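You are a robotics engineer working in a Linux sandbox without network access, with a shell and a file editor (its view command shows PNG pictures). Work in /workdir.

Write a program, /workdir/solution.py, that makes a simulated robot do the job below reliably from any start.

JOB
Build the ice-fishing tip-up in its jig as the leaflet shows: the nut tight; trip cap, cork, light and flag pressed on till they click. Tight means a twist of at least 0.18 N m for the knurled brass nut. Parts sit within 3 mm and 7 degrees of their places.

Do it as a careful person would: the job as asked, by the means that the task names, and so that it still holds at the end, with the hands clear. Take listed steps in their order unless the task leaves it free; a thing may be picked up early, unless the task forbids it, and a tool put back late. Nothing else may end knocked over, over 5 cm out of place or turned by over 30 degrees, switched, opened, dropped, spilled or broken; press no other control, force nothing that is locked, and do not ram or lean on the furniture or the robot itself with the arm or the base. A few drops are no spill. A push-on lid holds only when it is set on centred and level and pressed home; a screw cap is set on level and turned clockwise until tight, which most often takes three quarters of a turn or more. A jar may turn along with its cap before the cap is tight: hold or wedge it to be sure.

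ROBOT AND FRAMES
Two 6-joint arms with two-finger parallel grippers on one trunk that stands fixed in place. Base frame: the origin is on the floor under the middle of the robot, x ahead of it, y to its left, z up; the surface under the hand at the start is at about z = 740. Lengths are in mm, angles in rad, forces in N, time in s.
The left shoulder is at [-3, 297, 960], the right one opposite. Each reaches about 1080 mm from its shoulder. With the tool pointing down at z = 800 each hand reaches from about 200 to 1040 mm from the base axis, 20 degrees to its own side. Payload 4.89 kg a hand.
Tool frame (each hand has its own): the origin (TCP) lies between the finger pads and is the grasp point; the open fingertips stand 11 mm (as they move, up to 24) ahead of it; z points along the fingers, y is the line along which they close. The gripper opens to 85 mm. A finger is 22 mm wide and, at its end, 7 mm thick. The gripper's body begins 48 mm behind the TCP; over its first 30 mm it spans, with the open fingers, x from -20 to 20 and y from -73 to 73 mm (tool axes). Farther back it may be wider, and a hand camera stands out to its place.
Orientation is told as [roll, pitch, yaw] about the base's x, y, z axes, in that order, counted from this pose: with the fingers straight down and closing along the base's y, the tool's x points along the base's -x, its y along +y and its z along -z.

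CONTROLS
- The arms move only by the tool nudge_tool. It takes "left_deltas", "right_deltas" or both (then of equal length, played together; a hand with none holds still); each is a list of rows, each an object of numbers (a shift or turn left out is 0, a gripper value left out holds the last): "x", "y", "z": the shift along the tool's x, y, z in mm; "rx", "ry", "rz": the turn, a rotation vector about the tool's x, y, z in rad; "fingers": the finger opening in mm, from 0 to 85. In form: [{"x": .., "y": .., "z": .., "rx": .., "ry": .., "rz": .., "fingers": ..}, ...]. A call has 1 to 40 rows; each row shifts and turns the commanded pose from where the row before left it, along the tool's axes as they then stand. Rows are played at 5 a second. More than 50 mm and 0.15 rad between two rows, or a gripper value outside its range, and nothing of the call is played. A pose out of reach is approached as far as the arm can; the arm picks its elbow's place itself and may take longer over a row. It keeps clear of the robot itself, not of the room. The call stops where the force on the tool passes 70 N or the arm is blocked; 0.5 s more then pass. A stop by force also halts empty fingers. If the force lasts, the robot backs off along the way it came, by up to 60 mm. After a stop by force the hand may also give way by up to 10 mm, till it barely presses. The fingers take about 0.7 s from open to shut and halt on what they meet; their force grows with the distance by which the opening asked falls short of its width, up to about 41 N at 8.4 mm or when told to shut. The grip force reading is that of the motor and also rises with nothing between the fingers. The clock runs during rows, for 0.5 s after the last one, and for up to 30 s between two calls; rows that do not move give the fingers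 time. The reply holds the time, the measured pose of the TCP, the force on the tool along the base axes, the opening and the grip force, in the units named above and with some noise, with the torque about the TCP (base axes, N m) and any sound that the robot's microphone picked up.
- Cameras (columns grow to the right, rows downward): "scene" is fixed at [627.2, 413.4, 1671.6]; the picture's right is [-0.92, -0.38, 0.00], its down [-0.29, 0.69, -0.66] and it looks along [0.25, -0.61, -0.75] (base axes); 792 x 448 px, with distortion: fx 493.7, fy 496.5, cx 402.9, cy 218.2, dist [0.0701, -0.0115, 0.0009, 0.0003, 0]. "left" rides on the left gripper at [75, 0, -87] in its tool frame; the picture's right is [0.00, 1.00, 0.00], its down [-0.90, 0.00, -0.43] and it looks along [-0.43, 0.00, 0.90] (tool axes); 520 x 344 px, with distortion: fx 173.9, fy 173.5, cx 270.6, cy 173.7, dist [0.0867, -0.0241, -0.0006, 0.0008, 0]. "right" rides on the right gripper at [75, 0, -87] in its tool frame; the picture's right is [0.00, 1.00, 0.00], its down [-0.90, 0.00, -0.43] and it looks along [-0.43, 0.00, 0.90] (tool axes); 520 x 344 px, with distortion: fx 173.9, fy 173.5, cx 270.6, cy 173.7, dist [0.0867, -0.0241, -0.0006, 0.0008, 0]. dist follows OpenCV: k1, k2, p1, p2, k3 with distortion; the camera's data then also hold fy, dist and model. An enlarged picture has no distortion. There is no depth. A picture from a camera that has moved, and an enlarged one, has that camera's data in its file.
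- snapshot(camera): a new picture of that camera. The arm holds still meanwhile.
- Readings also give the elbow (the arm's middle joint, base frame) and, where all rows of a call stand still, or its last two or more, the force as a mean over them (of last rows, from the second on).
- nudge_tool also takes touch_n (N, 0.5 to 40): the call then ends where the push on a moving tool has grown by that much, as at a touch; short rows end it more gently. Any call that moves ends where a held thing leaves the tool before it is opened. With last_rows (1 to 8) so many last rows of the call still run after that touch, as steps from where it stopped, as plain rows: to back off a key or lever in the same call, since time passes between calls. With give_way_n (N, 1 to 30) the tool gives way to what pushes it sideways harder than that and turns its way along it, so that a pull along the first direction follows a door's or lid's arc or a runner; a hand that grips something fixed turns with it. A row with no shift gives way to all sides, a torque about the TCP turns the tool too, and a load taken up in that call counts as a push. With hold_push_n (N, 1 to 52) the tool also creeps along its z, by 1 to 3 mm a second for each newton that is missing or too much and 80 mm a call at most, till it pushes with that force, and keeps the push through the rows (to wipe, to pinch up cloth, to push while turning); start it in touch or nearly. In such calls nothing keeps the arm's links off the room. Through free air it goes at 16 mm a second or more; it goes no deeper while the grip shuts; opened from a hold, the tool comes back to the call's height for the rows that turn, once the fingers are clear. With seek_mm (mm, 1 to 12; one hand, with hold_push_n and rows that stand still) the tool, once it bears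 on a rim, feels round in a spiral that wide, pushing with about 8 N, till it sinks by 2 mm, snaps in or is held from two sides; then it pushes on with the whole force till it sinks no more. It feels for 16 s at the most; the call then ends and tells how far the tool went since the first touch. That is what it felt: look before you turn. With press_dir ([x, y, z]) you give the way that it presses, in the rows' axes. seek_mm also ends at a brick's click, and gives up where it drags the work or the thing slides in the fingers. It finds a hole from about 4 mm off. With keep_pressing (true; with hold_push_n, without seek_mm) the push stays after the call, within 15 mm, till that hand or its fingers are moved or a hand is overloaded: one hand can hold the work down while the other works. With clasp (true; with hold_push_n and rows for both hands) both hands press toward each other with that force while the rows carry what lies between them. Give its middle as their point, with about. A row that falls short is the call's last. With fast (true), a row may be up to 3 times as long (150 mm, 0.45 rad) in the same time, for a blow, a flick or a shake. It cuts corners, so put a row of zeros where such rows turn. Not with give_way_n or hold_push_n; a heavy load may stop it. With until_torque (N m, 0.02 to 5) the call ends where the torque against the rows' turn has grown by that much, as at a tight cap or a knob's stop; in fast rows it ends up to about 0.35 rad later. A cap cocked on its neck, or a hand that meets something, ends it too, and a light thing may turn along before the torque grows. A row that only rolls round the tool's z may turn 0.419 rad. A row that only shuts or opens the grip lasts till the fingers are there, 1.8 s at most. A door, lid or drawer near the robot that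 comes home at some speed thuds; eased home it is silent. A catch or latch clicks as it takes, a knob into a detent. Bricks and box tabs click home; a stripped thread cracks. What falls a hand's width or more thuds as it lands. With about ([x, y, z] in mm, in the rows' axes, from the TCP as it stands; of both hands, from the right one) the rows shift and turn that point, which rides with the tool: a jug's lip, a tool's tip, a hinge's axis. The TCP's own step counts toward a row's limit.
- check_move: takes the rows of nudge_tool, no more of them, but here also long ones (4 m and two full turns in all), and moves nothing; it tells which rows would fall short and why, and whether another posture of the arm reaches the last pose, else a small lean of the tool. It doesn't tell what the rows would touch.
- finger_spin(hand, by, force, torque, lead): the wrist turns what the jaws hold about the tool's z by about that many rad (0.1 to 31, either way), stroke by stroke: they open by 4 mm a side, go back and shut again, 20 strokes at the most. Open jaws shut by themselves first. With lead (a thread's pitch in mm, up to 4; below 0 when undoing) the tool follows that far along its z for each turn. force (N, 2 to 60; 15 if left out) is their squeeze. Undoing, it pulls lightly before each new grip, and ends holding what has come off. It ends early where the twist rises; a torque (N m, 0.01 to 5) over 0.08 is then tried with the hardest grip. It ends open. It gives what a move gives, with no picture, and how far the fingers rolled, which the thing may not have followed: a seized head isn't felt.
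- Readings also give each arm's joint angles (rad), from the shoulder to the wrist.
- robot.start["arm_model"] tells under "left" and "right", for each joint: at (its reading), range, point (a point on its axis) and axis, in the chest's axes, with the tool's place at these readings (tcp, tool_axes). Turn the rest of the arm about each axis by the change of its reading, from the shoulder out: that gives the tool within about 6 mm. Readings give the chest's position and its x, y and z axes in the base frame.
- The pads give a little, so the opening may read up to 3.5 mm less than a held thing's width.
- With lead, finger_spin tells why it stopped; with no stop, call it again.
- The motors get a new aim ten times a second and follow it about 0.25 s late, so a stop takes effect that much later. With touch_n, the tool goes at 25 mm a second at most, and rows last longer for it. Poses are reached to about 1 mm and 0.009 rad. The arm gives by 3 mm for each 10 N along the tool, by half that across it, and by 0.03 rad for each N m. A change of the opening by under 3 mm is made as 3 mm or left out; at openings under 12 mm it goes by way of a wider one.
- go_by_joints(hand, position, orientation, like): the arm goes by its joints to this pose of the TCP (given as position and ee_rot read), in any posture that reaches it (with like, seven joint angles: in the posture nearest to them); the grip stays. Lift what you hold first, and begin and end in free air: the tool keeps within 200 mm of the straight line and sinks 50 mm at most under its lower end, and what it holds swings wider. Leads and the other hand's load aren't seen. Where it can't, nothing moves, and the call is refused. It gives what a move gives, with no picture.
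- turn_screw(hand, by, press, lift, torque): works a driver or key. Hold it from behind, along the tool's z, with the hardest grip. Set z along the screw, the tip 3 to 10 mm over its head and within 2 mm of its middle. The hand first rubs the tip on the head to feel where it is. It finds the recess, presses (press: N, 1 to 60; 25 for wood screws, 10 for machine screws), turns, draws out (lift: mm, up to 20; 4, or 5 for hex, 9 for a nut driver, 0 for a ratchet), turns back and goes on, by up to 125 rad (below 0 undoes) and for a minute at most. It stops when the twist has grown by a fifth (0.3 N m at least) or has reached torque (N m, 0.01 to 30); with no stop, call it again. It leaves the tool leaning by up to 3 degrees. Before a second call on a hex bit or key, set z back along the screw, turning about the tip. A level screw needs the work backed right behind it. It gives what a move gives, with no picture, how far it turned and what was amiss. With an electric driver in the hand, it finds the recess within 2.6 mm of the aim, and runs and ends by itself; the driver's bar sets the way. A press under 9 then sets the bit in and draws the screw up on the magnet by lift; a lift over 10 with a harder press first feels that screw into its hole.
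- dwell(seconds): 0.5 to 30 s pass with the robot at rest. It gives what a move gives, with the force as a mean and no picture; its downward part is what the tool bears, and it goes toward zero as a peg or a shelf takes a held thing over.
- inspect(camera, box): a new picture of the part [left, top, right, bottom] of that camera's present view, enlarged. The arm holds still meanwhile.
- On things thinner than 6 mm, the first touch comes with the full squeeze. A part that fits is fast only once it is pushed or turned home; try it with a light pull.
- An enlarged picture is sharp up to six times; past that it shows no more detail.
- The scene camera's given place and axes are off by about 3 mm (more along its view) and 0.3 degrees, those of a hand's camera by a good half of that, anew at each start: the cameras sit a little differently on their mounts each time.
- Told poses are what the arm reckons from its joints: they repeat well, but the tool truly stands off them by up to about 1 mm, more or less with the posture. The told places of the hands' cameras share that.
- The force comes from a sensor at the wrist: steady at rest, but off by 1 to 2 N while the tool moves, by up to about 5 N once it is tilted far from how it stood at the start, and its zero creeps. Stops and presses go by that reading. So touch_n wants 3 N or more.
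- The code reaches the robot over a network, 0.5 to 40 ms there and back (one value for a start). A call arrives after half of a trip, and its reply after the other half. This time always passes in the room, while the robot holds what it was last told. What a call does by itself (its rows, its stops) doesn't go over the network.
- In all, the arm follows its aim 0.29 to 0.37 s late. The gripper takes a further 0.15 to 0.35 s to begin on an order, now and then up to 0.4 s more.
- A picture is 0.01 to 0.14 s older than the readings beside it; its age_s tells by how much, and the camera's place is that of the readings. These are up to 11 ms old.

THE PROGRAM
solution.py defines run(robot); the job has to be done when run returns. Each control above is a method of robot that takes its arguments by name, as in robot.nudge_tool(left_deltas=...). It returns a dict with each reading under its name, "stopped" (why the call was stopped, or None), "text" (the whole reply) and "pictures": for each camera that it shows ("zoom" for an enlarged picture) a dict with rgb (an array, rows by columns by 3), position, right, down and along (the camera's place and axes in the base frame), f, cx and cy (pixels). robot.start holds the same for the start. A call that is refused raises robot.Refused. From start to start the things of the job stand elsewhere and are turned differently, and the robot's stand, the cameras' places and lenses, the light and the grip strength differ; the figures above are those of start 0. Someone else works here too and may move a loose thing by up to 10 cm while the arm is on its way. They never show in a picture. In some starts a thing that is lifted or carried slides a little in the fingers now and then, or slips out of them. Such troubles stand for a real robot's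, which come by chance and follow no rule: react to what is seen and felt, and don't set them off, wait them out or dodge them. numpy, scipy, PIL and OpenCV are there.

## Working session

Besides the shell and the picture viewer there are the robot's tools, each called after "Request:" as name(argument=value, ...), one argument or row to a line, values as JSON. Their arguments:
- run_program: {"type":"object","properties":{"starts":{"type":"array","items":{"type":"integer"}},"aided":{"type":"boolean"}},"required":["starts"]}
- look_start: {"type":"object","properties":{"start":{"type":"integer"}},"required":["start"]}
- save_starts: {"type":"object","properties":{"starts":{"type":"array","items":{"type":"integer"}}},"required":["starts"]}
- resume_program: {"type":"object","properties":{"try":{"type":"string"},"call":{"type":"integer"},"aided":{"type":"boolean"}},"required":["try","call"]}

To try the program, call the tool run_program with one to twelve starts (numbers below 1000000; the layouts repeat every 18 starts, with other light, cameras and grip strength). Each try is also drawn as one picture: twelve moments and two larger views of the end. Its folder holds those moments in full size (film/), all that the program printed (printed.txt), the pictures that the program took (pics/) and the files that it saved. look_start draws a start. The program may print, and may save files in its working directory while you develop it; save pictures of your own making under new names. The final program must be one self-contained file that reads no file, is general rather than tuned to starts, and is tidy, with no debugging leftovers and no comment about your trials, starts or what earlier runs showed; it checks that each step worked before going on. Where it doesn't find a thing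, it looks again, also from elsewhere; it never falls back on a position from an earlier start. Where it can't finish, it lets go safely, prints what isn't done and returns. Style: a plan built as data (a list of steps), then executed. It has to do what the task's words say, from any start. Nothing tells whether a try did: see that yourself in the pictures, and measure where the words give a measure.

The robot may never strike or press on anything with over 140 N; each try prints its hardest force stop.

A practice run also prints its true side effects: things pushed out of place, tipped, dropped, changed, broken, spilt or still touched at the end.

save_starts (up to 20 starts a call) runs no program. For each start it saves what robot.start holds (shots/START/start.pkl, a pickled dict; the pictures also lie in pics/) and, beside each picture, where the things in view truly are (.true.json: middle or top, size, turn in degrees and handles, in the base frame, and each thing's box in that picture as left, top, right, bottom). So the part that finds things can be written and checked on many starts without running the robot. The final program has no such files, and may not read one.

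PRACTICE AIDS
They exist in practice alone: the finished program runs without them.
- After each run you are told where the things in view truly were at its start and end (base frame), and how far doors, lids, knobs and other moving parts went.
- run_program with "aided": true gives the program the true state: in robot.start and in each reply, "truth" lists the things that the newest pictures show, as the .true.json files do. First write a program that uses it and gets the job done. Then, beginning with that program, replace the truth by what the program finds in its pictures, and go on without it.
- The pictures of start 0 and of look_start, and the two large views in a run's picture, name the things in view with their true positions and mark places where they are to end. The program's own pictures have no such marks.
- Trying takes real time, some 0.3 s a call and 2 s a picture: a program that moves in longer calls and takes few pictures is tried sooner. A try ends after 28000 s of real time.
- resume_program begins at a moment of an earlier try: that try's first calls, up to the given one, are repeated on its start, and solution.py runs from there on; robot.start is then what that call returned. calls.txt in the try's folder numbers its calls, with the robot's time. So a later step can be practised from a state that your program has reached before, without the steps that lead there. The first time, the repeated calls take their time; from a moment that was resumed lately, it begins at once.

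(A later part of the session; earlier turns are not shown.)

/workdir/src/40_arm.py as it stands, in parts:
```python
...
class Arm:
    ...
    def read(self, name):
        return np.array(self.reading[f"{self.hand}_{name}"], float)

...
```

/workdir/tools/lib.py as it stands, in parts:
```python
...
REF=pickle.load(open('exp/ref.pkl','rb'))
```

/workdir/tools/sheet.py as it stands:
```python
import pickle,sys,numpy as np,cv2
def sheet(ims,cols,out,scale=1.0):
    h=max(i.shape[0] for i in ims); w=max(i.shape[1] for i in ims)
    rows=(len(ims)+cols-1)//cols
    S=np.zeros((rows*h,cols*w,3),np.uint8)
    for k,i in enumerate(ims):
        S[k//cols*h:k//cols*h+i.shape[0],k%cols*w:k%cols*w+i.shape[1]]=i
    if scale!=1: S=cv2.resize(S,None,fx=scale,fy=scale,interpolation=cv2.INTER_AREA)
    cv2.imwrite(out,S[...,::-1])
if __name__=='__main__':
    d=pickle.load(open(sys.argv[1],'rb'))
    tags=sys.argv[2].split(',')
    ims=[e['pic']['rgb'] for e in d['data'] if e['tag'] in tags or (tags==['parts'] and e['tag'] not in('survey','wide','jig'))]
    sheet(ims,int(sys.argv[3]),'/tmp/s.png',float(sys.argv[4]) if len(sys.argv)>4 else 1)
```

```bash
cd /workdir; cat src/30_sight.py
```

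```text
# ---------------------------------------------------------------------------
# Sight: match the shapes to pictures, first by colour and then by edges.
# ---------------------------------------------------------------------------

# Colours from lit to shaded: log lightness, log red / green and log green / blue, less those of the mat.
SWATCHES = {
    "mat": [(0.15, 0.02, -0.02), (-0.6, -0.05, 0.06)],
    "black": [(-0.25, 0.21, -0.17), (-1.1, 0.2, -0.1), (-2.2, 0.15, 0.15)],
    "brass": [(0.38, 0.31, 0.05), (-0.1, 0.42, 0.5), (-0.7, 0.53, 1.4)],
    "green": [(0.1, -0.25, 0.3), (-0.1, -0.6, 0.42), (-0.5, -1.0, 0.65), (-1.3, -0.5, 0.8)],
    "orange": [(0.3, 0.55, 0.03), (0.0, 0.85, 0.05), (-0.5, 0.88, 0.65), (-0.8, 0.93, 1.4)],
    "pale": [(0.48, 0.3, 0.0), (0.2, 0.37, 0.06), (-0.3, 0.4, 0.22)],
    "paper": [(0.65, 0.23, -0.13), (0.15, 0.29, -0.06), (-0.5, 0.33, 0.03), (-1.2, 0.42, 0.2)],
    "red": [(0.08, 0.8, -0.13), (-0.25, 1.25, -0.06), (-0.85, 1.65, 0.22)],
    "steel": [(0.55, 0.2, -0.17), (0.0, 0.22, -0.15), (-0.4, 0.42, 0.15)],
    "umber": [(0.1, 0.42, 0.02), (-0.8, 0.58, 0.34), (-1.3, 0.68, 0.65)],
    "white": [(0.65, 0.23, -0.13), (0.15, 0.25, -0.08), (-0.3, 0.27, -0.03)],
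    "wood": [(0.25, 0.57, 0.03), (-0.2, 0.72, 0.29), (-0.6, 0.82, 0.65), (-1.0, 0.9, 1.3)],
}
SWATCH_SPREAD = np.array([0.3, 0.13, 0.13], np.float32)
COLOURS = list(SWATCHES)


def bilinear(image, uv):
    return cv2.remap(image, uv.astype(np.float32), None, cv2.INTER_LINEAR, borderMode=cv2.BORDER_REPLICATE)


@lru_cache(maxsize=None)
def likeness_table():
    """How much each tint of a 64-step cube is like each colour, from 0 to 1."""
    cube = np.stack(np.meshgrid(*[np.arange(64, dtype=np.float32)] * 3, indexing="ij"), axis=-1).reshape(-1, 3)
    tints = (cube * (0.06, 0.05, 0.05) + (-2.5, -1.3, -0.9)) / SWATCH_SPREAD
    slack = 1 + 0.8 * np.clip(-0.5 - tints[:, 0] * SWATCH_SPREAD[0], 0, 1.5)
    table = []
    for colour, swatches in SWATCHES.items():
        nodes = np.array(swatches) / SWATCH_SPREAD
        squares = [((tints - a - np.outer(np.clip((tints - a) @ (b - a) / ((b - a) @ (b - a)), 0, 1), b - a)) ** 2).sum(axis=1)
                   for a, b in zip(nodes, nodes[1:])]
        table.append(1 / (1 + (np.minimum.reduce(squares) / (1 if colour == "mat" else slack ** 2)) ** 2))
    table = np.array(table, np.float32)
    table[1:] *= 1 - table[0]
    return table


class View:
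    """One undistorted picture from the hand; covers are (shape, pose) pairs that may stand in front."""

    def __init__(self, picture, tool, mount, fingers):
        self.rgb, self.focal = picture["rgb"], picture["f"]
        self.centre = np.array([picture["cx"], picture["cy"]]) - 0.5
        self.size = np.array(self.rgb.shape[1::-1])
        self.tool, self.camera = tool, tool @ mount
        self.fingers, self.covers = (fingers, tool), []

    @property
    def eye(self):
        return self.camera[:3, 3]

    def local(self, points):
        return (points - self.eye) @ self.camera[:3, :3]

    def project(self, points):
        local = self.local(points)
        return local[..., :2] / np.maximum(local[..., 2:], 1.0) * self.focal + self.centre

    def inside(self, uv, border=1):
        return ((uv >= border) & (uv <= self.size - 1 - border)).all(axis=-1)

    def sees(self, points, border=1):
        seen = self.inside(self.project(points), border)
        for shape, pose in [self.fingers] + self.covers:
            back = inverse(pose)
            seen[seen] = ~shape.hides(carry(back, points[seen]), carry(back, self.eye))
        return seen

    @cached_property
    def smooth(self):
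        """A picture in which equal contrasts count alike in light and shade."""
        return cv2.GaussianBlur(np.log(self.rgb.astype(np.float32) + 40), (0, 0), 1.0)

    @cached_property
    def tints(self):
        """Each pixel's place in the likeness table; the mat serves as the grey card."""
        red, green, blue = cv2.split(np.log(cv2.GaussianBlur(self.rgb, (0, 0), 0.7).astype(np.float32) + 12))
        tint = np.dstack([(red + green + blue) / 3, red - green, green - blue])
        greenish = tint[((tint > (4.0, -0.4, 0.05)) & (tint < (5.4, -0.08, 0.4))).all(axis=2)]
        mat = (4.93, -0.19, 0.18)
        if len(greenish) > 0.04 * red.size:
            mat = np.percentile(greenish[::7, 0], 70), *np.median(greenish[::7, 1:], axis=0)
        cell = np.clip(np.rint((tint - mat - (-2.5, -1.3, -0.9)) / (0.06, 0.05, 0.05)), 0, 63).astype(np.int32)
        return cell @ np.array([4096, 64, 1], np.int32)

    def likeness(self, colour):
        return likeness_table()[COLOURS.index(colour)][self.tints]

    def accounted_for(self):
        """Pixels that show the fingers or a known thing."""
        masks = {}
        for shape, pose in [self.fingers] + self.covers:
            for solid in shape.solids:
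                corners = carry(pose @ solid.pose, solid.hull())
                if (self.local(corners)[:, 2] > 10).any():
                    outline = cv2.convexHull(np.clip(self.project(corners), -2e4, 2e4).astype(np.int32))
                    colour = None if solid is STAND_SHEET else solid.colour
                    mask = masks.setdefault(colour, np.zeros(self.rgb.shape[:2], np.uint8))
                    cv2.fillConvexPoly(mask, outline, 1)
        return np.logical_or.reduce([(cv2.dilate(mask, np.ones((5, 5))) > 0) & (colour is None or self.likeness(colour) > 0.2)
                                     for colour, mask in masks.items()])

    def evidence(self, colours):
        """For each colour and pixel, from -1 (something else) to 1 (that colour), with a rim of zeros."""
        known = self.accounted_for()
        maps = np.array([np.where(known, 0, 2 * self.likeness(colour) - 1) for colour in colours], np.float32)
        return np.pad(maps, ((0, 0), (1, 1), (1, 1)))


class Template:
    """Coloured points on the skin of a thing in a given pose, for trying at many places."""

    DIRECTIONS = np.array([Z] + [carry(turn(Z, a) @ turn(Y, slant), Z) for slant in (20, 42, 66) for a in range(0, 360, 30)])

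    def __init__(self, shape, pose, count=300):
        points, normals, _ = shape.skin
        paint = np.full(len(points), "", "U8")
        for solid, local in zip(shape.solids, shape.local):
            paint[solid.distance(carry(local, points)) < 0.2] = solid.colour or ""
        shown = np.array([np.clip(normals @ d - 0.15, 0, 0.7) * ~shape.hides(points + 0.3 * normals, 1e4 * d)
                          for d in self.DIRECTIONS @ pose[:3, :3]], np.float32)
        keep = np.random.default_rng(0).permutation(np.flatnonzero((paint != "") & (shown.mean(axis=0) > 0.03)))
        self.colours, which, sizes = np.unique(paint[keep], return_inverse=True, return_counts=True)
        rank = np.cumsum(np.eye(len(sizes))[which], axis=0)[np.arange(len(which)), which]
        order = np.argsort(rank / np.sqrt(sizes[which]))[:count]
        self.points, self.shown, self.which = carry(pose, points[keep[order]]), shown[:, keep[order]], which[order]
        self.middle = carry(pose, shape.middle)
        tops = np.flatnonzero((self.shown[0] > 0.5) & (self.which == np.argmax(sizes)))
        crowding = (np.linalg.norm(self.points[tops, None] - self.points[tops], axis=2) < 3 * shape.step).sum(axis=1)
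        self.anchor = tops[np.argmax(crowding)]

    def score(self, sights, places, count=None):
        """Summed evidence, and the weight of the points that tell anything, for places (x, y, yaw in rad)."""
        points, which = self.points[:count].T.astype(np.float32), self.which[:count]
        feet = np.column_stack([places[:, :2], np.full(len(places), TABLE)])
        turns = Rotation.from_rotvec(np.outer(places[:, 2], Z)).as_matrix().reshape(-1, 3, 3)
        total, weight = np.zeros((2, len(places)))
        for view, evidence in sights:
            slack = view.focal * np.linalg.norm(points, axis=0).max() / np.maximum(view.local(feet)[:, 2:], 50)
            near = np.flatnonzero(view.inside(view.project(feet), -slack))
            for some in np.array_split(near, 1 + len(near) * len(which) // 200_000):
                axes = (view.camera[:3, :3].T @ turns[some]).astype(np.float32)
                local = axes @ points + view.local(feet[some]).astype(np.float32)[:, :, None]
                towards = np.einsum("mi,mij->mj", view.eye - feet[some] - self.middle, turns[some])
                shown = self.shown[np.argmax(towards @ self.DIRECTIONS.T, axis=1), :count] / len(which)
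                depth = np.maximum(local[:, 2], 1) / view.focal
                u, v = (np.clip(local[:, i] / depth + view.centre[i] + 1.5, 0, view.size[i] + 1).astype(int) for i in (0, 1))
                values = evidence[which, v, u]
                total[some] += (shown * values).sum(axis=1)
                weight[some] += (shown * (values != 0)).sum(axis=1)
        return total, weight


@lru_cache(maxsize=None)
def rest_template(thing, rest):
    return Template(thing.shape, thing.laid(rest))


def colour_matches(views, thing, rest, area, count=4):
    """Distinct poses in an area (a convex outline) at which the thing's colours fit best."""
    template, step = rest_template(thing, rest), thing.shape.step
    sights = [(view, view.evidence(template.colours)) for view in views]
    anchor = template.points[template.anchor]
    seeds = grid_in(area, step, TABLE + anchor[2])
    lit = np.zeros(len(seeds), bool)
    for view, evidence in sights:
        u, v = np.clip(view.project(seeds) + 1.5, 0, view.size + 1).astype(int).T
        lit |= evidence[template.which[template.anchor], v, u] > 0
    yaws = np.radians(spaced(0, rest.period, min(15, math.degrees(step / thing.shape.radius))))
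    if not lit.any():
        return []
    places = np.vstack([np.column_stack([seeds[lit, :2] - carry(turn(Z, math.degrees(yaw)), anchor)[:2], np.full(lit.sum(), yaw)])
                        for yaw in yaws])
    for points, kept in ((20, 12000), (70, 3000), (None, 3000)):
        total, weight = template.score(sights, places, points)
        places = places[np.argsort(-total / np.sqrt(weight + 0.2))[:kept]]
    matches = []
    while len(places) and len(matches) < count:
        x, y, yaw = places[0]
        matches.append(shift(x, y, TABLE) @ turn(Z, math.degrees(yaw)) @ thing.laid(rest))
        turned = np.abs(np.sin((places[:, 2] - yaw) * 180 / max(rest.period, 1))) > 0.2
        places = places[turned | (np.hypot(places[:, 0] - x, places[:, 1] - y) > max(12, 0.2 * thing.shape.radius))]
    return matches


def colour_support(views, shape, pose):
    """From -1 to 1: how well the pictures show the shape's colours at that pose; little in sight counts little."""
    foot = shift(*carry(pose, shape.middle)[:2], TABLE)
    template = Template(shape, inverse(foot) @ pose)
    total, weight = template.score([(v, v.evidence(template.colours)) for v in views], np.array([[*foot[:2, 3], 0]]))
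    return float(total[0] / (weight[0] + 0.06))


def mat_outline(views, centre, radius):
    """Convex outline of the work mat, as far as it lies within a radius."""
    cells = np.stack(np.meshgrid(*[np.arange(c - radius, c + radius, 8.0) for c in centre[:2]], [TABLE]), axis=-1)[:, :, 0]
    votes = np.zeros(cells.shape[:2], np.float32)
    for view in views:
        uv = view.project(cells)
        votes += view.inside(uv) * (bilinear(view.likeness("mat"), uv) > 0.7)
    green = (votes > 0) & (np.linalg.norm(cells[..., :2] - centre[:2], axis=2) < radius)
    _, labels = cv2.connectedComponents(cv2.morphologyEx(green.astype(np.uint8), cv2.MORPH_OPEN, np.ones((5, 5))))
    largest = labels == 1 + np.argmax(np.bincount(labels.ravel(), minlength=2)[1:])
    return outline_of(cells[largest]) if largest.any() else None


def edge_matches(view, shape, pose, reach):
    """For the shape's edges: points, picture normals, distances (mm) to the picture's edges, strengths."""
    points, tangents = shape.edges(carry(inverse(pose), view.eye))
    points, tangents = carry(pose, points), tangents @ pose[:3, :3].T
    seen = view.sees(points, 3)
    points, tangents = points[seen], tangents[seen]
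    if len(points) < 5:
        return None
    uv = view.project(points)
    along = unit(view.project(points + 0.1 * tangents) - uv)
    normals = along[:, ::-1] * (1, -1)
    scale = view.local(points)[:, 2] / view.focal
    span = max(2.0, reach / np.median(scale))
    pitch = max(0.5, span / 24)
    offsets = np.arange(-round(span / pitch) - 2, round(span / pitch) + 3) * pitch
    lines = uv[:, None] + offsets[:, None] * normals[:, None]
    profile = sum(bilinear(view.smooth, lines + k * along[:, None]) for k in (-1.5, 0, 1.5)) / 3
    slope = np.linalg.norm(profile[:, 2:] - profile[:, :-2], axis=2) / min(2 * pitch, 3)
    left, middle, right = slope[:, :-2], slope[:, 1:-1], slope[:, 2:]
    offsets = offsets[2:-2]
    merit = np.where((middle >= left) & (middle > right), np.sqrt(middle), 0) * np.exp(-(offsets / span) ** 2)
    at = np.arange(len(points)), merit.argmax(axis=1)
    bend = np.minimum(left[at] - 2 * middle[at] + right[at], -1e-9)
    found = offsets[at[1]] + pitch * np.clip((left[at] - right[at]) / (2 * bend), -0.5, 0.5)
    strength = np.where(merit[at] > 0, np.clip((middle[at] - 0.012) / 0.06, 0, 1), 0)
    return points, normals, found * scale, strength, span * np.median(scale)


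def edge_gradients(view, points, normals):
    """Direction (base frame) in which moving each point moves it along its picture normal."""
    local = view.local(points)
    return np.column_stack([normals, -(normals * local[:, :2]).sum(axis=1) / local[:, 2]]) @ view.camera[:3, :3].T


def twisted(pose, point, twist):
    return shift(*twist[:3]) @ about(point, turn(np.degrees(twist[3:6]))) @ pose


def robust_step(rows, gaps, trust, reach, stiffness, moved):
    """Least squares that lets go of stray matches and keeps near the first guess."""
    step = np.zeros(len(moved))
    for tolerance in (1.0, 0.6, 0.4, 0.3):
        weight = trust / (1 + ((gaps - rows @ step) / (tolerance * reach)) ** 2) ** 2
        step = np.linalg.solve(rows.T @ (rows * weight[:, None]) + stiffness, rows.T @ (gaps * weight) - stiffness @ moved)
    return step


def fit_edges(views, shape, pose, give, within=4.0, axes=np.eye(3)):
    """Move a pose till the shape's edges lie on the pictures' edges.

    give tells how far it may plausibly be off along (mm) and about (degrees) the three axes.
    """
    both = np.kron(np.eye(2), axes)
    stiffness = both @ np.diag(1 / np.r_[give[:3], np.radians(give[3:])] ** 2) @ both.T
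    moved = np.zeros(6)
    for reach in np.geomspace(within, 0.6, 2 + round(2.8 * math.log(within / 0.6))):
        middle = carry(pose, shape.middle)
        matches = [(v, m) for v in views if (m := edge_matches(v, shape, pose, reach))]
        if not matches:
            break
        rows, gaps, trust, spans = [], [], [], []
        for view, (points, normals, gap, strength, span) in matches:
            gradient = edge_gradients(view, points, normals)
            rows.append(np.hstack([gradient, np.cross(points - middle, gradient)]))
            gaps.append(gap)
            trust.append(strength / (0.5 + 0.5 * span) ** 2)
            spans.append(np.full(len(gap), span))
        rows, gaps, trust, spans = (np.concatenate(a) for a in (rows, gaps, trust, spans))
        step = robust_step(rows, gaps, trust, spans, stiffness, moved)
        moved += step
        pose = twisted(pose, middle, step)
    return pose


def edge_support(views, shape, pose):
    """Share of the shape's edges that the pictures bear out."""
    matches = [m for v in views if (m := edge_matches(v, shape, pose, 1.0))]
    return float(np.concatenate([m[3] * (np.abs(m[2]) < 0.5 * m[4]) for m in matches]).mean()) if matches else 0.0


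def fit_mount(views, shape, pose, mount):
    """Fit a standing thing's pose together with the camera's place on the tool; views need several wrist turns."""
    stiffness = np.diag(1 / np.r_[10, 10, 0.3, np.radians([0.05, 0.05, 3]), 2, 2, 2, np.radians([0.25] * 3)] ** 2)
    moved = np.zeros(12)
    for reach in (5, 4, 3, 3, 2, 2, 1.5, 1.5, 1, 1, 0.7, 0.7):
        middle = carry(pose, shape.middle)
        rows, gaps, trust = [], [], []
        for view in views:
            view.camera = view.tool @ mount
            if match := edge_matches(view, shape, pose, reach):
                points, normals, gap, strength, _ = match
                gradient = edge_gradients(view, points, normals)
                own = -gradient @ view.camera[:3, :3]
                rows.append(np.hstack([gradient, np.cross(points - middle, gradient), own, np.cross(view.local(points), own)]))
                gaps.append(gap)
                trust.append(strength)
        rows, gaps, trust = (np.concatenate(a) for a in (rows, gaps, trust))
        step = robust_step(rows, gaps, trust, reach, stiffness, moved)
        moved += step
        pose, mount = twisted(pose, middle, step), mount @ shift(*step[6:9]) @ turn(np.degrees(step[9:]))
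    return pose, mount
```

```bash
cd /workdir; cat src/40_arm.py src/50_bench.py
```

```text
# ---------------------------------------------------------------------------
# The working arm: its shape, its kinematics and its moves.
# ---------------------------------------------------------------------------

HAND, OTHER_HAND = "right", "left"
PAD_WIDTH = 22.0
LINK_RADIUS = 46.0
CAMERA_MOUNT = shift(75, 0, -87) @ turn(Y, -25.5) @ turn(Z, 90)


def fingertip(opening):
    """How far the fingertips stand ahead of the TCP."""
    return float(np.interp(opening, (0, 20, 28, 40, 60, 72, 85), (23.8, 23.7, 23.3, 22.0, 18.6, 15.3, 11.0)))


def link(start, end, width, thickness):
    """A bar between two points."""
    start, end = np.array(start, float), np.array(end, float)
    ends = (-thickness / 2, np.linalg.norm(end - start) + thickness / 2)
    return Block(width, thickness, ends, pose=shift(*start) @ swing(Z, end - start))


@lru_cache(maxsize=None)
def fingers_shape(opening):
    half, tip = opening / 2, fingertip(opening)
    solids = [Block(36, 52, (-70, -48)), Block(40, 86, (-106, -66))]
    for side in (-1, 1):
        knuckle = (0, side * (58 + opening / 16), -70 - opening / 4)
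        solids += [Block(PAD_WIDTH, (side * half, side * (half + 7.5)), (tip - 38, tip)),
                   Block(20, (side * (half + 7), side * (half + 13.5)), (tip - 50, tip - 7)),
                   link((0, side * 13, -82), (0, side * (half + 8), tip - 47), 36, 13),
                   link(knuckle, (0, side * (half + 25), tip - 51), 28, 14)]
    return Shape(solids, 8)


GRIPPER_BODY = Shape([
    Round((-285, -104), 78), Block((-56, -30), 34, (-126, -84)),
    Block(28, 30, 28, pose=shift(82, 0, -102) @ turn(Y, -25.5)), link((36, 0, -123), (72, 0, -106), 14, 14)], 10)


class Kinematics:
    """A six-joint arm with three parallel middle joints, elbow up."""

    def __init__(self, model, chest):
        used = [0, 1, 3, 4, 5, 6]
        points, axes = np.array(model["point"])[used] + chest, np.array(model["axis"])[used]
        flat = points - np.outer((points - points[0]) @ axes[1], axes[1])
        self.base, self.limits = points[0], np.array(model["range"])[used]
        self.upper, self.fore = (np.linalg.norm(flat[i + 1] - flat[i]) for i in (1, 2))
        self.aside = (points[4] - points[0]) @ axes[1]
        self.wrist = abs((points[5] - points[4]) @ axes[4])
        self.tool = abs((np.array(model["tcp"]) + chest - points[4]) @ axes[5])
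        self.reach = self.upper + self.fore + math.hypot(self.wrist, self.tool)

    def frames(self, q):
        """Elbow, the wrist's three corners and the tool's pose."""
        out = np.array([math.cos(q[0]), math.sin(q[0]), 0])
        side = np.cross(Z, out)
        upper, fore, axis = (math.sin(a) * out + math.cos(a) * Z
                             for a in (q[1], q[1] + q[2], q[1] + q[2] - q[3] + math.pi / 2))
        elbow = self.base + self.upper * upper
        first = elbow + self.fore * fore
        second = first + self.aside * side
        third = second + self.wrist * axis
        z = math.sin(q[4]) * np.cross(side, axis) + math.cos(q[4]) * side
        x = -math.cos(q[5]) * axis - math.sin(q[5]) * np.cross(z, axis)
        pose = np.eye(4)
        pose[:3] = np.column_stack([x, np.cross(z, x), z, third + self.tool * z])
        return elbow, first, second, third, pose

    def pose(self, q):
        return self.frames(q)[-1]

    def joints(self, pose, spare=0.0):
        """Joint angles for a pose, or None unless it is reached with some mm to spare."""
        x, z = pose[:3, 0], pose[:3, 2]
        centre = pose[:3, 3] - self.tool * z - self.base
        radius = math.hypot(*centre[:2])
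        if radius < 2 * self.aside:
            return None
        pan = math.atan2(centre[1], centre[0]) - math.asin(self.aside / radius)
        out, side = np.array([math.cos(pan), math.sin(pan), 0]), np.array([-math.sin(pan), math.cos(pan), 0])
        if abs(z @ side) > 0.94:
            return None
        axis = unit(np.array([-side[1] * z[2], side[0] * z[2], side[1] * z[0] - side[0] * z[1]]))
        first = centre - self.wrist * axis
        far, high = first @ out, first[2]
        span = math.hypot(far, high)
        if not 200 < span < self.upper + self.fore - 4 - spare:
            return None
        elbow = math.acos((span ** 2 - self.upper ** 2 - self.fore ** 2) / (2 * self.upper * self.fore))
        shoulder = math.atan2(far, high) - math.asin(self.fore * math.sin(elbow) / span)
        pitch = shoulder + elbow + math.pi / 2 - math.atan2(axis @ out, axis[2])
        q = np.array([pan, shoulder, elbow, pitch, math.acos(z @ side), math.atan2(axis @ pose[:3, 1], -axis @ x)])
        margin = 0.03 + spare * 0.01
        return q if ((q > self.limits[:, 0] + margin) & (q < self.limits[:, 1] - margin)).all() else None

    def links(self, q):
        """Points along the middle of the forearm (the first 14) and of the wrist housings."""
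        elbow, first, second, third, _ = self.frames(q)
        side, axis = unit(second - first), unit(third - second)
        return np.vstack([np.linspace(elbow, first, 14), np.linspace(first - 20 * side, second, 6),
                          np.linspace(second - 20 * axis, third, 5)])


def straight(start, end, step=40.0, turn_step=0.13):
    """Poses along the straight way to end, without start."""
    twist = turn_of(inverse(start) @ end)
    way = end[:3, 3] - start[:3, 3]
    n = max(1, math.ceil(max(np.linalg.norm(way) / step, np.linalg.norm(twist) / turn_step)))
    return [shift(*(way * k / n)) @ start @ turn(np.degrees(twist) * k / n) for k in range(1, n + 1)]


class Arm:
    """Sends poses to a hand as rows, and keeps its latest readings."""

    def __init__(self, robot, hand):
        self.robot, self.hand = robot, hand
        self.reading = robot.start
        self.aim = self.pose
        self.lens = robot.start["pictures"][hand]
        self.mount = CAMERA_MOUNT
        self.heard = ""

    def read(self, name):
        return np.array(self.reading[f"{self.hand}_{name}"], float)

    @property
    def pose(self):
        pose = shift(*self.read("position"))
        pose[:3, :3] = Rotation.from_euler("xyz", self.read("ee_rot")).as_matrix()
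        return pose @ FINGERS_DOWN

    @property
    def opening(self):
        return float(self.read("width"))

    def call(self, control, **arguments):
        """Run a control; afterwards the commanded pose is taken to lie near the measured one."""
        self.reading = getattr(self.robot, control)(**arguments)
        self.heard += self.reading["text"]
        pose = self.pose
        lead = np.clip(self.aim[:3, 3] - pose[:3, 3], -0.6, 0.6)
        lean = np.clip(turn_of(self.aim @ inverse(pose)), -0.0045, 0.0045)
        self.aim = shift(*lead) @ about(pose[:3, 3], turn(np.degrees(lean))) @ pose
        return self.reading["stopped"]

    def play(self, poses, fingers=None, **options):
        """Go through the poses; tells why the motion was stopped, or None."""
        for first in range(0, len(poses), 40):
            rows = []
            for pose in poses[first:first + 40]:
                delta = inverse(self.aim) @ pose
                rows.append(dict(zip(("x", "y", "z", "rx", "ry", "rz"), map(float, [*delta[:3, 3], *turn_of(delta)]))))
                self.aim = pose
            if fingers is not None:
                rows[0]["fingers"] = float(fingers)
            if stopped := self.call("nudge_tool", **{f"{self.hand}_deltas": rows}, **options):
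                return stopped
        return None

    def line(self, goal, step=40.0, **options):
        return self.play(straight(self.aim, goal, step), **options)

    def settle(self, goal, within=0.45):
        """Work off what is left of the way to a pose in free air."""
        for _ in range(3):
            error = goal[:3, 3] - self.pose[:3, 3]
            if np.linalg.norm(error) < within and np.linalg.norm(turn_of(inverse(self.pose) @ goal)) < 0.011:
                break
            self.line(shift(*(self.aim[:3, 3] - self.pose[:3, 3])) @ goal)

    def fingers(self, opening):
        self.play([self.aim], fingers=opening)

    def zoom(self, box):
        """A picture of a part of the camera's frame, as a view that remembers the tool's pose."""
        picture = self.robot.inspect(camera=self.hand, box=[int(round(v)) for v in box])["pictures"]["zoom"]
        tool = shift(*self.read("position"))
        axes = Rotation.from_matrix(np.column_stack([picture[k] for k in ("right", "down", "along")])).as_matrix()
        tool[:3, :3] = axes @ CAMERA_MOUNT[:3, :3].T
        return View(picture, tool, self.mount, fingers_shape(round(self.opening)))

    def look(self, points, border=8.0):
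        """The largest picture that holds the points with a border (mm) round them."""
        local = carry(inverse(self.pose @ self.mount), points)
        local = local[local[:, 2] > 20] if (local[:, 2] > 20).any() else np.array([Z * 100])
        flat = np.clip(local[:, :2] / local[:, 2:], -1.6, 1.6)
        square = np.minimum((flat ** 2).sum(axis=1, keepdims=True), 2.0)
        uv = flat * (1 + self.lens["dist"][0] * square + self.lens["dist"][1] * square ** 2) * self.lens["f"]
        uv += self.lens["cx"], self.lens["cy"]
        size = np.array(self.lens["rgb"].shape[1::-1])
        margin = border * self.lens["f"] / np.median(local[:, 2])
        low, high = np.clip(uv.min(axis=0) - margin, 0, size), np.clip(uv.max(axis=0) + margin, 0, size)
        half = size / 2 * np.clip(((high - low) / size).max(), 1 / 5.5, 1)
        middle = np.clip((low + high) / 2, half, size - half)
        return self.zoom([*(middle - half), *(middle + half)])
# ---------------------------------------------------------------------------
# The bench: what stands where, how much room the arm has, and ways through the air.
# ---------------------------------------------------------------------------

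class Trouble(Exception):
    """Something that keeps a step from being done."""


@dataclass
class Bench:
    kinematics: Kinematics
    poses: dict = field(default_factory=dict)
    stands: list = field(default_factory=list)
    mat: np.ndarray = None
    floor: float = TABLE

    def but(self, changes):
        """The bench as it would be with things moved, or taken away (None)."""
        poses = {thing: pose for thing, pose in {**self.poses, **changes}.items() if pose is not None}
        return replace(self, poses=poses)

    @property
    def covers(self):
        return [(thing.shape, pose) for thing, pose in self.poses.items()] + [(STAND.shape, p) for p in self.stands]

    @property
    def obstacles(self):
        return self.covers + [(STAND_RIBS, pose) for pose in self.stands]

    def headroom(self, shape, pose):
        """Height of a shape over the table; beside the mat other things may lie."""
        corners = carry(pose, shape.hull)
        beside = 0 if self.mat is None or self.floor > TABLE else 30 * (depth_in(self.mat, corners) < -30)
        return (corners[:, 2] - beside).min() - self.floor

    def room_for(self, shape, pose, far):
        for obstacle in self.obstacles:
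            if (far := gap((shape, pose), obstacle, far)) < 0:
                break
        return far

    def room(self, tool, opening, far=12.0):
        """The least gap round the arm at a pose; its bulkier parts count as nearer than they are."""
        joints = self.kinematics.joints(tool)
        fingers = fingers_shape(round(opening))
        if joints is None or self.headroom(fingers, tool) < 0.8:
            return -1.0
        links = self.kinematics.links(joints)
        far = min(far, self.headroom(GRIPPER_BODY, tool) - 5, links[:, 2].min() - self.floor - LINK_RADIUS - 15,
                  GRIPPER_BODY.distance(carry(inverse(tool), links[:14])).min() - LINK_RADIUS - 10)
        if far > 0:
            far = self.room_for(fingers, tool, far)
        if far > 0:
            far = self.room_for(GRIPPER_BODY, tool, far + 5) - 5
        for shape, pose in self.obstacles if far > 0 else ():
            far = shape.nearest(carry(inverse(pose), links), far + LINK_RADIUS + 12) - LINK_RADIUS - 12
        return far

    def room_with(self, tool, opening, load, far=12.0):
        """The same with a load, which is a (shape, pose in the hand) pair or None."""
        far = self.room(tool, opening, far)
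        if load is None or far <= 0:
            return far
        shape, pose = load[0], tool @ load[1]
        return self.room_for(shape, pose, min(far, self.headroom(shape, pose)))

    def arc(self, start, end):
        """Poses between two sets of joint angles, each a row apart."""
        count = 1
        while True:
            poses = [self.kinematics.pose(q) for q in np.linspace(start, end, count + 1)]
            if all(len(straight(a, b, 30, 0.14)) == 1 for a, b in zip(poses, poses[1:])):
                return poses[1:]
            count += 1 + count // 4

    def detours(self, start, goal):
        """Chains of poses to go by: direct, then ever higher and nearer to the arm's base, then at random."""
        def raised(pose, up, inward):
            return shift(*(up * Z + inward * unit((self.kinematics.base - pose[:3, 3]) * (1, 1, 0)))) @ pose

        yield []
        for up, inward in ((40, 0), (80, 20), (130, 50), (180, 90), (240, 140), (60, 80), (120, 160)):
            height = min(start[2, 3], goal[2, 3]) + up
            yield [raised(pose, max(0, height - pose[2, 3]), inward * (pose[2, 3] < height)) for pose in (start, goal)]
            yield [raised(start, up, inward), raised(goal, up, inward)]
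        random = np.random.default_rng(0)
        for _ in range(60):
            ends = [raised(pose, random.uniform(0, 200), random.uniform(0, 150)) @ shift(z=-random.uniform(0, 80))
                    for pose in (start, goal)]
            azimuth = heading(ends[0][:3, 3] + ends[1][:3, 3] - 2 * self.kinematics.base)
            yield [ends[0], self.station(azimuth, random.uniform(550, 700), 1100), ends[1]]

    def route(self, start, roll, goal, opening, load=None):
        """Poses that lead to the goal with room to spare, or None. Roll is the wrist's last angle at the start."""
        rooms = [self.room_with(pose, opening, load, 25) for pose in (start, goal)]

        def needed(pose):
            return min(22, *(room - 1 + 0.1 * np.linalg.norm(pose[:3, 3] - end[:3, 3])
                             for room, end in zip(rooms, (start, goal))))

        for vias in self.detours(start, goal):
            joints = [self.kinematics.joints(pose, spare) for pose, spare in
                      [(start, -3)] + [(via, 5) for via in vias] + [(goal, 0)]]
            if any(q is None for q in joints):
                continue
            joints[0][5] += 2 * math.pi * round((roll - joints[0][5]) / (2 * math.pi))
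            poses = [pose for a, b in zip(joints, joints[1:]) for pose in self.arc(a, b)]
            if all(self.room_with(pose, opening, load, 25) >= needed(pose) for pose in poses[:-1]):
                return poses[:-1] + [goal]
        return None

    def station(self, azimuth, radius, height, tilt=0.0):
        """A tool pose in polar terms about the arm's base, tilted outward."""
        return (shift(*self.kinematics.base[:2], height) @ turn(Z, azimuth) @ shift(radius)
                @ turn(Y, -tilt) @ FINGERS_DOWN)

    def within_reach(self, outline, radius):
        points = grid_in(outline, 10, TABLE)
        return outline_of(points[np.linalg.norm((points - self.kinematics.base)[:, :2], axis=1) < radius])
```

```bash
cd /workdir; cat tools/lib.py tools/tsearch.py tools/ts.sh tools/build.sh exp/collect2.py
```

```text
import sys,pickle,glob,time,os
os.chdir('/workdir'); sys.path.insert(0,'tools')
for _f in sorted(glob.glob('src/*.py')): exec(compile(open(_f).read(),_f,'exec'))
np.set_printoptions(precision=2,suppress=True,linewidth=160)
from sheet import sheet
def load(k):
    return pickle.load(open(glob.glob(f'runs/00[89]_start{36+k}/data.pkl')[0],'rb'))
def mkview(e,mount=None): return View(e['pic'],e['tool'],CAMERA_MOUNT if mount is None else mount,fingers_shape(round(e['w'])))
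def draw(v,S,P,im=None,col=(255,255,0),r=3):
    im=v.rgb.copy() if im is None else im
    p,_=S.edges(carry(inverse(P),v.eye)); p=carry(P,p); p=p[v.local(p)[:,2]>10]
    for u in v.project(p):
        if v.inside(u): cv2.circle(im,tuple(int(round(a*4)) for a in u),r,col,-1,cv2.LINE_AA,2)
    return im
ALL={t.name:t for t in [JIG,HOLDER,RACK,SHAFT,SPOOL,RED_WASHER,TUBE,PALE_STICK,ORANGE_STICK,STEEL_WASHER,NUT,CAP,CORK,LIGHT,FLAG]}
ALL['tip-up leaflet']=ALL['carburetor leaflet']=STAND
REF=pickle.load(open('exp/ref.pkl','rb'))
exec(open('/workdir/tools/lib.py').read())
def err(t,P,Q):
    e=np.linalg.norm(carry(P,t.shape.middle)-carry(Q,t.shape.middle))
    a=angle_between(P[:3,2],Q[:3,2])
    if t.period and t is not SHAFT:
        b=angle_between(P[:3,0],Q[:3,0]); 
        if t.period==180 or t in (JIG,HOLDER,RACK): b=min(b,180-b)
        a=max(a,b)
    return e,a
ORDER=[STAND,STAND,JIG,HOLDER,ORANGE_STICK,PALE_STICK,SPOOL,FLAG,SHAFT,LIGHT,RED_WASHER,STEEL_WASHER,RACK,CAP,TUBE,NUT,CORK]
if __name__=='__main__':
  for k in map(int,sys.argv[1:]):
    D=load(k); R=REF[k]['poses']; t0=time.time()
    D2=pickle.load(open(f'runs/010_start{36+k}/data2.pkl','rb'))
    views=[mkview(e) for e in D2['data']]
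    sharp=views[:10]
    mat=mat_outline(sharp,np.array([60,-420]),1300)
    area=mat
    known=[]; out=[]
    for t in ORDER:
        vs=views if t is STAND else sharp
        if t is HOLDER:
            more=[mkview(e) for e in D['data'] if e['tag']=='jig'][::2]; views+=more; sharp+=more
            for v in more: v.covers=list(known)
            for v in views: v.camera=v.tool@REF[k]['mount']
            known=[(S,fit_edges(views,S,P,np.array([5,5,.1,.05,.05,2]),5)) for S,P in known]
        g=grid_in(mat+(250 if t is STAND else 5)*unit(mat-mat.mean(0)),10,0); area=outline_of(g[np.hypot(g[:,0]-60,g[:,1]+420)<(1400 if t is STAND else 1070)])
        for v in vs: v.covers=list(known)
        cands=[]
        for rest in t.rests[:2 if t is FLAG else 1]:
            for P in colour_matches(vs,t,rest,area,8 if t is STAND else 4):
                s=t.shape.step
                P=fit_edges(vs,t.shape,P,np.array([s,s,2.5 if t.grips else .3,.5,.5,5]),1.2*s)
                c,e=colour_support(vs,t.shape,P),edge_support(vs,t.shape,P)
                cands.append((.6*c+e,c,e,P))
        cands.sort(key=lambda c:-c[0])
        refs=[Q for n,Q in R.items() if ALL[n] is t]
        errs=[min(err(t,c[3],Q) for Q in refs) for c in cands]
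        if not cands: out.append(t.name+' NONE'); continue
        if t is STAND and os.environ.get('V'): print([(round(c[1],2),round(c[2],2),np.round(e)) for c,e in zip(cands,errs)])
        false=[c for c,e in zip(cands,errs) if e[0]>8 or e[1]>15]
        out.append('%s%s %.2f/%.2f e%.1f/%.0f f%.2f'%('' if errs[0][0]<7 and errs[0][1]<10 else '**',t.name.split()[-1][:4],cands[0][1],cands[0][2],*errs[0],false[0][0] if false else 0))
        known.append((t.shape,cands[0][3]))
    print(k,'%.0fs'%(time.time()-t0),' | '.join(out),flush=True)
    ims=[]
    for v in views:
        im=v.rgb.copy()
        for S,P in known: draw(v,S,P,im,r=2)
        m=np.column_stack([mat,np.full(len(mat),TABLE)])
        for a,b in zip(m,np.roll(m,1,0)):
            for p in np.linspace(a,b,30):
                u=v.project(p)
                if v.inside(u): cv2.circle(im,tuple(u.astype(int)),1,(255,0,255),-1)
        ims.append(im)
    sheet(ims[:13],4,f'/tmp/t{k}.png',.8)
export OMP_NUM_THREADS=1 OPENBLAS_NUM_THREADS=1; (python tools/tsearch.py 0 1 2 3 6 > /tmp/a.txt &  python tools/tsearch.py 7 10 11 12 14 > /tmp/b.txt; wait);  cat /tmp/a.txt /tmp/b.txt | python -c "
import sys,re
import numpy as np
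A=[]
for l in sys.stdin:
    f=l.split('|'); print(l.split()[:2],[x.strip() for x in f if '**' in x or 'NONE' in x])
    A.append([[float(v) for v in re.search(r'(\S+)/(\S+) e(\S+)/\S+ f(\S+)',x).groups()] if '/' in x else [0]*4 for x in f]); names=[x.split()[-4] for x in f]
A=np.array(A)
for i,n in enumerate(names): print(n,'col min %.2f edge min %.2f q min %.2f false max %.2f margin min %.2f'%(A[:,i,0].min(),A[:,i,1].min(),(.6*A[:,i,0]+A[:,i,1]).min(),A[:,i,3].max(),(.6*A[:,i,0]+A[:,i,1]-A[:,i,3]).min()))
"
#!/bin/bash
cd /workdir; python3 - "$@" <<'P'
import sys,glob
parts=[open(f).read().strip('\n') for f in sorted(glob.glob('src/*.py'))+sys.argv[1:]]
open('solution.py','w').write('\n\n\n'.join(parts)+'\n')
P
python3 -m py_compile solution.py
import pickle
def run(robot):
    data=[]
    L=Arm(robot,'left'); L.line(shift(*L.pose[:2,3],1150)@FINGERS_DOWN); L.line(shift(330,520,1150)@FINGERS_DOWN)
    A=Arm(robot,'right'); K=Kinematics(robot.start['arm_model']['right'],np.array(robot.start['chest position']))
    B=Bench(K,floor=TABLE+280)
    def keep(tag,v): data.append(dict(tag=tag,pic=dict(rgb=v.rgb,f=v.focal,cx=v.centre[0]+.5,cy=v.centre[1]+.5),tool=v.tool,w=A.opening))
    def goto(P):
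        r=B.route(A.aim,A.read('joint angles')[-1],P,85)
        if r is None: print('no route',P[:3,3]); return
        s=A.play(r)
        if s: print(s)
    for az in (-20,3,26,49): goto(B.station(az,650,1080)); keep('survey',A.zoom([130,0,410,185]))
    for az in (48,34,20,6,-8,-22): goto(B.station(az,830,1080,8)); keep('survey',A.zoom([130,0,410,185]))
    for az in (-8,18,44): goto(B.station(az,780,1200,38)); keep('wide',A.zoom([90,0,450,215]))
    pickle.dump(dict(data=data),open('data2.pkl','wb'))
```

View /workdir/start0/pics/000_scene.png

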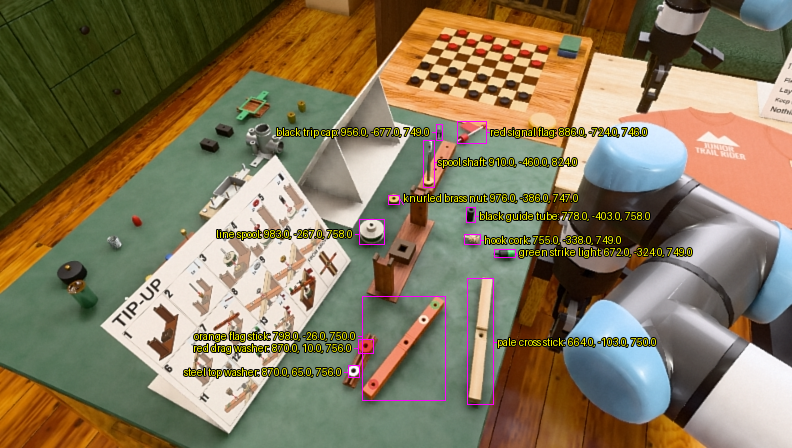

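```bash
cd /workdir; cat exp/collect.py exp/base.py; ls runs | head -50; ls runs/010_start36; ls pics; python - <<'E'
exec(open('tools/lib.py').read())
for k in (0,7,12):
    print(k)
    for n,P in REF[k]['poses'].items(): print('  ',n,P[:3,3],'z',P[:3,2],'x',P[:3,0])
E
```

```text
import pickle
def run(robot):
    T={t['name']:t for t in robot.start['truth']}
    data=[]
    L=Arm(robot,'left'); L.line(shift(*L.pose[:2,3],1150)@FINGERS_DOWN); L.line(shift(330,520,1150)@FINGERS_DOWN)
    A=Arm(robot,'right'); K=Kinematics(robot.start['arm_model']['right'],np.array(robot.start['chest position']))
    print(K.joints(A.pose).round(3),A.read('joint angles'),(K.pose(K.joints(A.pose))-A.pose).round(2).max())
    real=robot.inspect
    class Rb:
        def __getattr__(s,n): return getattr(robot,n)
        def inspect(s,**k):
            r=real(**k); s.last=r
            for t in r['truth']: T[t['name']]=t
            return r
    A.robot=Rb()
    def keep(tag,v): data.append(dict(tag=tag,pic=A.robot.last['pictures']['zoom'],tool=v.tool,w=A.opening))
    def goto(P):
        q0,q1=K.joints(A.aim),K.joints(P)
        if q1 is None: print('no reach',P[:3,3]); return False
        for n in range(1,200):
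            ps=[A.aim]+[K.pose(q0+(q1-q0)*k/n) for k in range(1,n+1)]
            if all(len(straight(a,b,48,.145))==1 for a,b in zip(ps,ps[1:])): break
        s=A.play(ps[1:]+[P]); 
        if s: print(s)
        return True
    def polar(az,r,z,tilt=0,yaw=0): return shift(60,-420,z)@turn(Z,az)@shift(r)@turn(Y,-tilt)@turn(Z,yaw)@FINGERS_DOWN
    for az,r,t in [(-15,620,0),(15,620,0),(45,620,0),(42,830,8),(21,830,8),(0,830,8),(-21,830,8)]:
        goto(polar(az,r,1100,t)); keep('survey',A.zoom([130,0,410,185]))
        if r>700: keep('wide',A.zoom([0,0,520,344]))
    sh=T['spool shaft']; J=shift(*sh['centre'][:2],740)@turn(Z,sh['yaw']+90)@shift(-20,225); c=J[:3,3]
    az=heading(c-K.base)
    for yaw,tilt,d in [(0,25,230),(-100,8,200),(100,8,200),(0,0,130),(-150,5,260)]:
        R=turn(Z,az)@turn(Y,-tilt)@turn(Z,yaw)@FINGERS_DOWN
        P=shift(*c+Z*60)@R@shift(-10,0,-d)
        if goto(P):
            keep('jig',A.look(carry(J,[[0,-125,0],[0,125,0],[0,-110,120],[0,110,120]]),15)); keep('jig',A.look(carry(J,[[0,0,20]]),40))
    for n,t in list(T.items()):
        if 'leaflet' in n: continue
        c=np.array(t['centre']); az=heading(c-K.base); r=np.linalg.norm((c-K.base)[:2])
        tilt=np.clip((r-820)/6,0,30)
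        P=shift(*c)@turn(Z,az)@turn(Y,-tilt)@FINGERS_DOWN@shift(-10,0,-200)
        goto(shift(0,0,1040-P[2,3])@polar(az,min(r,800),P[2,3]))
        if goto(P): keep(n,A.look(c[None],max(t['size'])*.5+12))
        goto(shift(0,0,1040-P[2,3])@polar(az,min(r,800),P[2,3]))
    pickle.dump(dict(data=data,truth=T,jig=J),open('data.pkl','wb'))
import numpy as np, time, pickle
from scipy.spatial.transform import Rotation as Ro
np.set_printoptions(precision=2,suppress=True,linewidth=160)
DOWN=np.diag([-1.,1,-1])
def Rz(a): return Ro.from_euler('z',a,degrees=True).as_matrix()
def Ry(a): return Ro.from_euler('y',a,degrees=True).as_matrix()
def Rx(a): return Ro.from_euler('x',a,degrees=True).as_matrix()
def ori(yaw=0,tilt=0,roll=0): return Rz(yaw)@Ry(-tilt)@Rx(roll)@DOWN
class H:
    def __init__(s,robot): s.robot=robot; s.r=robot.start; s.n=0
    def pose(s,h='right'):
        return np.array(s.r[h+'_position']),Ro.from_euler('xyz',s.r[h+'_ee_rot']).as_matrix()@DOWN
    def call(s,name,**k):
        t=time.time(); r=getattr(s.robot,name)(**k); s.n+=1
        if 'right_position' in r: s.r=r
        s.dt=time.time()-t
        return r
    def go(s,p=None,R=None,h='right',step=45,fingers=None,rest=0,**k):
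        p0,R0=s.pose(h)
        p=p0 if p is None else np.array(p,float); R=R0 if R is None else R
        rv=Ro.from_matrix(R0.T@R).as_rotvec()
        n=max(1,int(np.ceil(max(np.linalg.norm(p-p0)/step,np.linalg.norm(rv)/0.14))))
        rows=[];Rc=R0
        for i in range(n):
            d=Rc.T@(p-p0)/n
            rows.append(dict(zip(['x','y','z','rx','ry','rz'],map(float,[*d,*(rv/n)]))))
            Rc=Rc@Ro.from_rotvec(rv/n).as_matrix()
        if fingers is not None: rows[0]['fingers']=fingers
        rows+=[{}]*rest
        for i in range(0,len(rows),40):
            r=s.call('nudge_tool',**{h+'_deltas':rows[i:i+40]},**k)
            if r['stopped']: break
        return r
    def grip(s,w,h='right'): return s.call('nudge_tool',**{h+'_deltas':[{'fingers':w}]})
    def show(s,tag,h='right'):
        r=s.r
        extra=[l for l in r['text'].split('\n') if not l.startswith(('left_','right_','clock','chest'))]
        print(f"{s.n} {tag}: t={r['clock']} p={r[h+'_position']} rot={r[h+'_ee_rot']} F={r[h+'_force']} T={r[h+'_wrist_torque']} w={r[h+'_width']} g={r[h+'_grip_force']} stop={r['stopped']} {extra}")
    def zoom(s,cam,P,half,name=None):
        c=s.robot.start['pictures'][cam] if cam=='scene' else None
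        if c is None:
            p,R=s.pose(cam); c=dict(position=p+R@[75,0,-87],right=R@[0,1,0],down=R@[-.9023,0,-.4311],along=R@[-.4311,0,.9023],f=173.9,cx=270.6,cy=173.7)
            W,Hh=520,344
        else: W,Hh=792,448
        d=np.array(P,float)-c['position']; z=d@c['along']; x,y=d@c['right']/z,d@c['down']/z
        r2=x*x+y*y; k=1+.08*r2-.02*r2*r2
        u,v=c['f']*x*k+c['cx'],c['f']*y*k+c['cy']; hh=max(c['f']*half/z,Hh/12); hw=hh*W/Hh
        u=np.clip(u,hw,W-hw); v=np.clip(v,hh,Hh-hh)
        r=s.call('inspect',camera=cam,box=[int(u-hw),int(v-hh),int(u+hw),int(v+hh)])
        return r
002_start0
003_start16
004_start0
005_start7
007_start18
008_start36
008_start37
008_start38
008_start39
008_start40
008_start41
008_start42
008_start43
008_start44
009_start45
009_start46
009_start47
009_start48
009_start49
009_start50
009_start51
009_start52
009_start53
010_start36
010_start37
010_start38
010_start39
010_start42
010_start43
010_start46
010_start47
010_start48
010_start50
calls.txt
data2.pkl
film
film.png
pics
printed.txt
solution.py
a.png
all0.png
all1.png
all2.png
b.png
c.png
d.png
g
leaf.png
leaf_full.png
0
   jig [ 890.24 -235.24  740.03] z [-0. -0.  1.] x [ 1. -0.  0.]
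   shaft holder [ 911.04 -535.63  740.02] z [-0. -0.  1.] x [-0.  1.  0.]
   washer rack [870.92  37.03 740.06] z [-0. -0.  1.] x [0. 1. 0.]
   tip-up leaflet [1109.82   26.41  740.04] z [0. 0. 1.] x [-0.08 -1.    0.  ]
   carburetor leaflet [1132.31 -475.34  740.03] z [ 0. -0.  1.] x [-0.  1.  0.]
   spool shaft [ 912.12 -460.4   744.4 ] z [-0.01  0.    1.  ] x [ 0.01 -1.    0.  ]
   line spool [ 983.17 -267.2   740.47] z [-0.  0.  1.] x [ 0.44 -0.9   0.  ]
   red drag washer [870.84   9.94 753.28] z [-0. -0.  1.] x [ 0. -1. -0.]
   black guide tube [ 778.4  -402.96  740.57] z [ 0. -0.  1.] x [ 0.26 -0.97 -0.  ]
   pale cross stick [ 665.08 -103.52  739.54] z [-0. -0.  1.] x [-0.18  0.98  0.  ]
   orange flag stick [798.68 -26.28 739.75] z [-0. -0.  1.] x [0.24 0.97 0.  ]
   steel top washer [870.54  65.05 753.35] z [-0. -0.  1.] x [ 0. -1. -0.]
   knurled brass nut [ 975.97 -386.3   739.96] z [-0. -0.  1.] x [ 0.17 -0.98 -0.  ]
   black trip cap [ 956.82 -677.24  739.34] z [-0.  0.  1.] x [-0.32  0.95 -0.  ]
   hook cork [ 773.95 -338.31  748.35] z [-1.    0.    0.05] x [-0.05  0.01 -1.  ]
   green strike light [ 694.31 -314.13  748.64] z [-0.9  -0.43  0.  ] x [-0.  0. -1.]
   red signal flag [ 893.36 -659.4   753.42] z [-0.39 -0.91 -0.1 ] x [ 0.92 -0.39 -0.04]
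7
   jig [ 795.22 -173.1   740.13] z [-0. -0.  1.] x [0.71 0.71 0.  ]
   shaft holder [1022.6  -370.95  740.16] z [-0. -0.  1.] x [-0.71  0.71 -0.  ]
   washer rack [589.04   5.29 740.08] z [-0. -0.  1.] x [-0.71  0.71  0.  ]
   tip-up leaflet [756.75 157.29 740.05] z [0. 0. 1.] x [ 0.69 -0.73  0.  ]
   carburetor leaflet [1135.27 -171.89  740.03] z [ 0. -0.  1.] x [-0.71  0.71  0.  ]
   spool shaft [ 969.92 -318.1   744.76] z [-0.  0.  1.] x [ 0.71 -0.71  0.  ]
   line spool [ 878.13 -131.07  741.31] z [-0. -0.  1.] x [ 0.98 -0.21  0.  ]
   red drag washer [608.37 -13.75 754.59] z [-0. -0.  1.] x [ 0.71 -0.71 -0.  ]
   black guide tube [ 611.15 -324.92  740.05] z [ 0. -0.  1.] x [ 0.8 -0.6 -0. ]
   pale cross stick [440.12 -20.62 740.85] z [ 0. -0.  1.] x [ 0.63 -0.78 -0.  ]
   orange flag stick [ 678.48 -159.87  740.75] z [0. 0. 1.] x [ 0.16 -0.99  0.  ]
   steel top washer [578.82  14.05 754.35] z [-0. -0.  1.] x [ 0.73 -0.68  0.  ]
   knurled brass nut [1009.01 -455.89  739.63] z [-0.  0.  1.] x [0.67 0.74 0.  ]
   black trip cap [ 945.42 -263.35  741.32] z [-0. -0.  1.] x [0.98 0.22 0.  ]
   hook cork [ 848.36 -340.23  747.83] z [ 0.44 -0.9   0.07] x [ 0.03 -0.07 -1.  ]
   green strike light [1085.95 -458.85  748.25] z [-0.26 -0.97 -0.04] x [ 0.01  0.04 -1.  ]
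   red signal flag [ 844.89 -544.05  750.91] z [ 0.93  0.38 -0.03] x [-0.38  0.92 -0.12]
12
   jig [ 890.46 -234.69  740.13] z [-0. -0.  1.] x [ 1. -0.  0.]
   shaft holder [ 910.94 -534.69  740.11] z [-0. -0.  1.] x [0. 1. 0.]
   washer rack [870.    37.76 740.18] z [-0. -0.  1.] x [-0.  1.  0.]
   tip-up leaflet [1067.5    -9.63  740.08] z [ 0. -0.  1.] x [-0.18 -0.98  0.  ]
   carburetor leaflet [1131.64 -474.01  740.01] z [-0. -0.  1.] x [0. 1. 0.]
   spool shaft [ 911.7  -459.84  744.79] z [-0. -0.  1.] x [ 0. -1. -0.]
   line spool [ 858.47 -678.34  740.11] z [-0.  0.  1.] x [-0.75 -0.66  0.  ]
   red drag washer [870.73  10.35 754.08] z [-0. -0.  1.] x [ 0. -1. -0.]
   black guide tube [ 694.26 -261.82  740.12] z [-0. -0.  1.] x [-0.98  0.21  0.  ]
   pale cross stick [654.91  31.3  741.13] z [-0. -0.  1.] x [-0.2  -0.98 -0.  ]
   orange flag stick [ 759.61 -157.59  740.52] z [ 0.01 -0.    1.  ] x [-0.09 -1.   -0.  ]
   steel top washer [870.42  65.4  754.  ] z [-0. -0.  1.] x [ 0. -1. -0.]
   knurled brass nut [ 711.2  -459.88  739.77] z [0. 0. 1.] x [-0.57  0.82 -0.  ]
   black trip cap [ 969.   -371.09  739.69] z [-0.  0.  1.] x [ 0.53 -0.85  0.  ]
   hook cork [ 875.67 -613.62  748.05] z [-0.03  1.    0.05] x [-0.    0.05 -1.  ]
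   green strike light [ 854.9  -319.76  754.06] z [ 1.   -0.09 -0.01] x [-0.01  0.   -1.  ]
   red signal flag [ 963.08 -657.28  753.75] z [ 0.25  0.97 -0.07] x [-0.97  0.24 -0.07]
```

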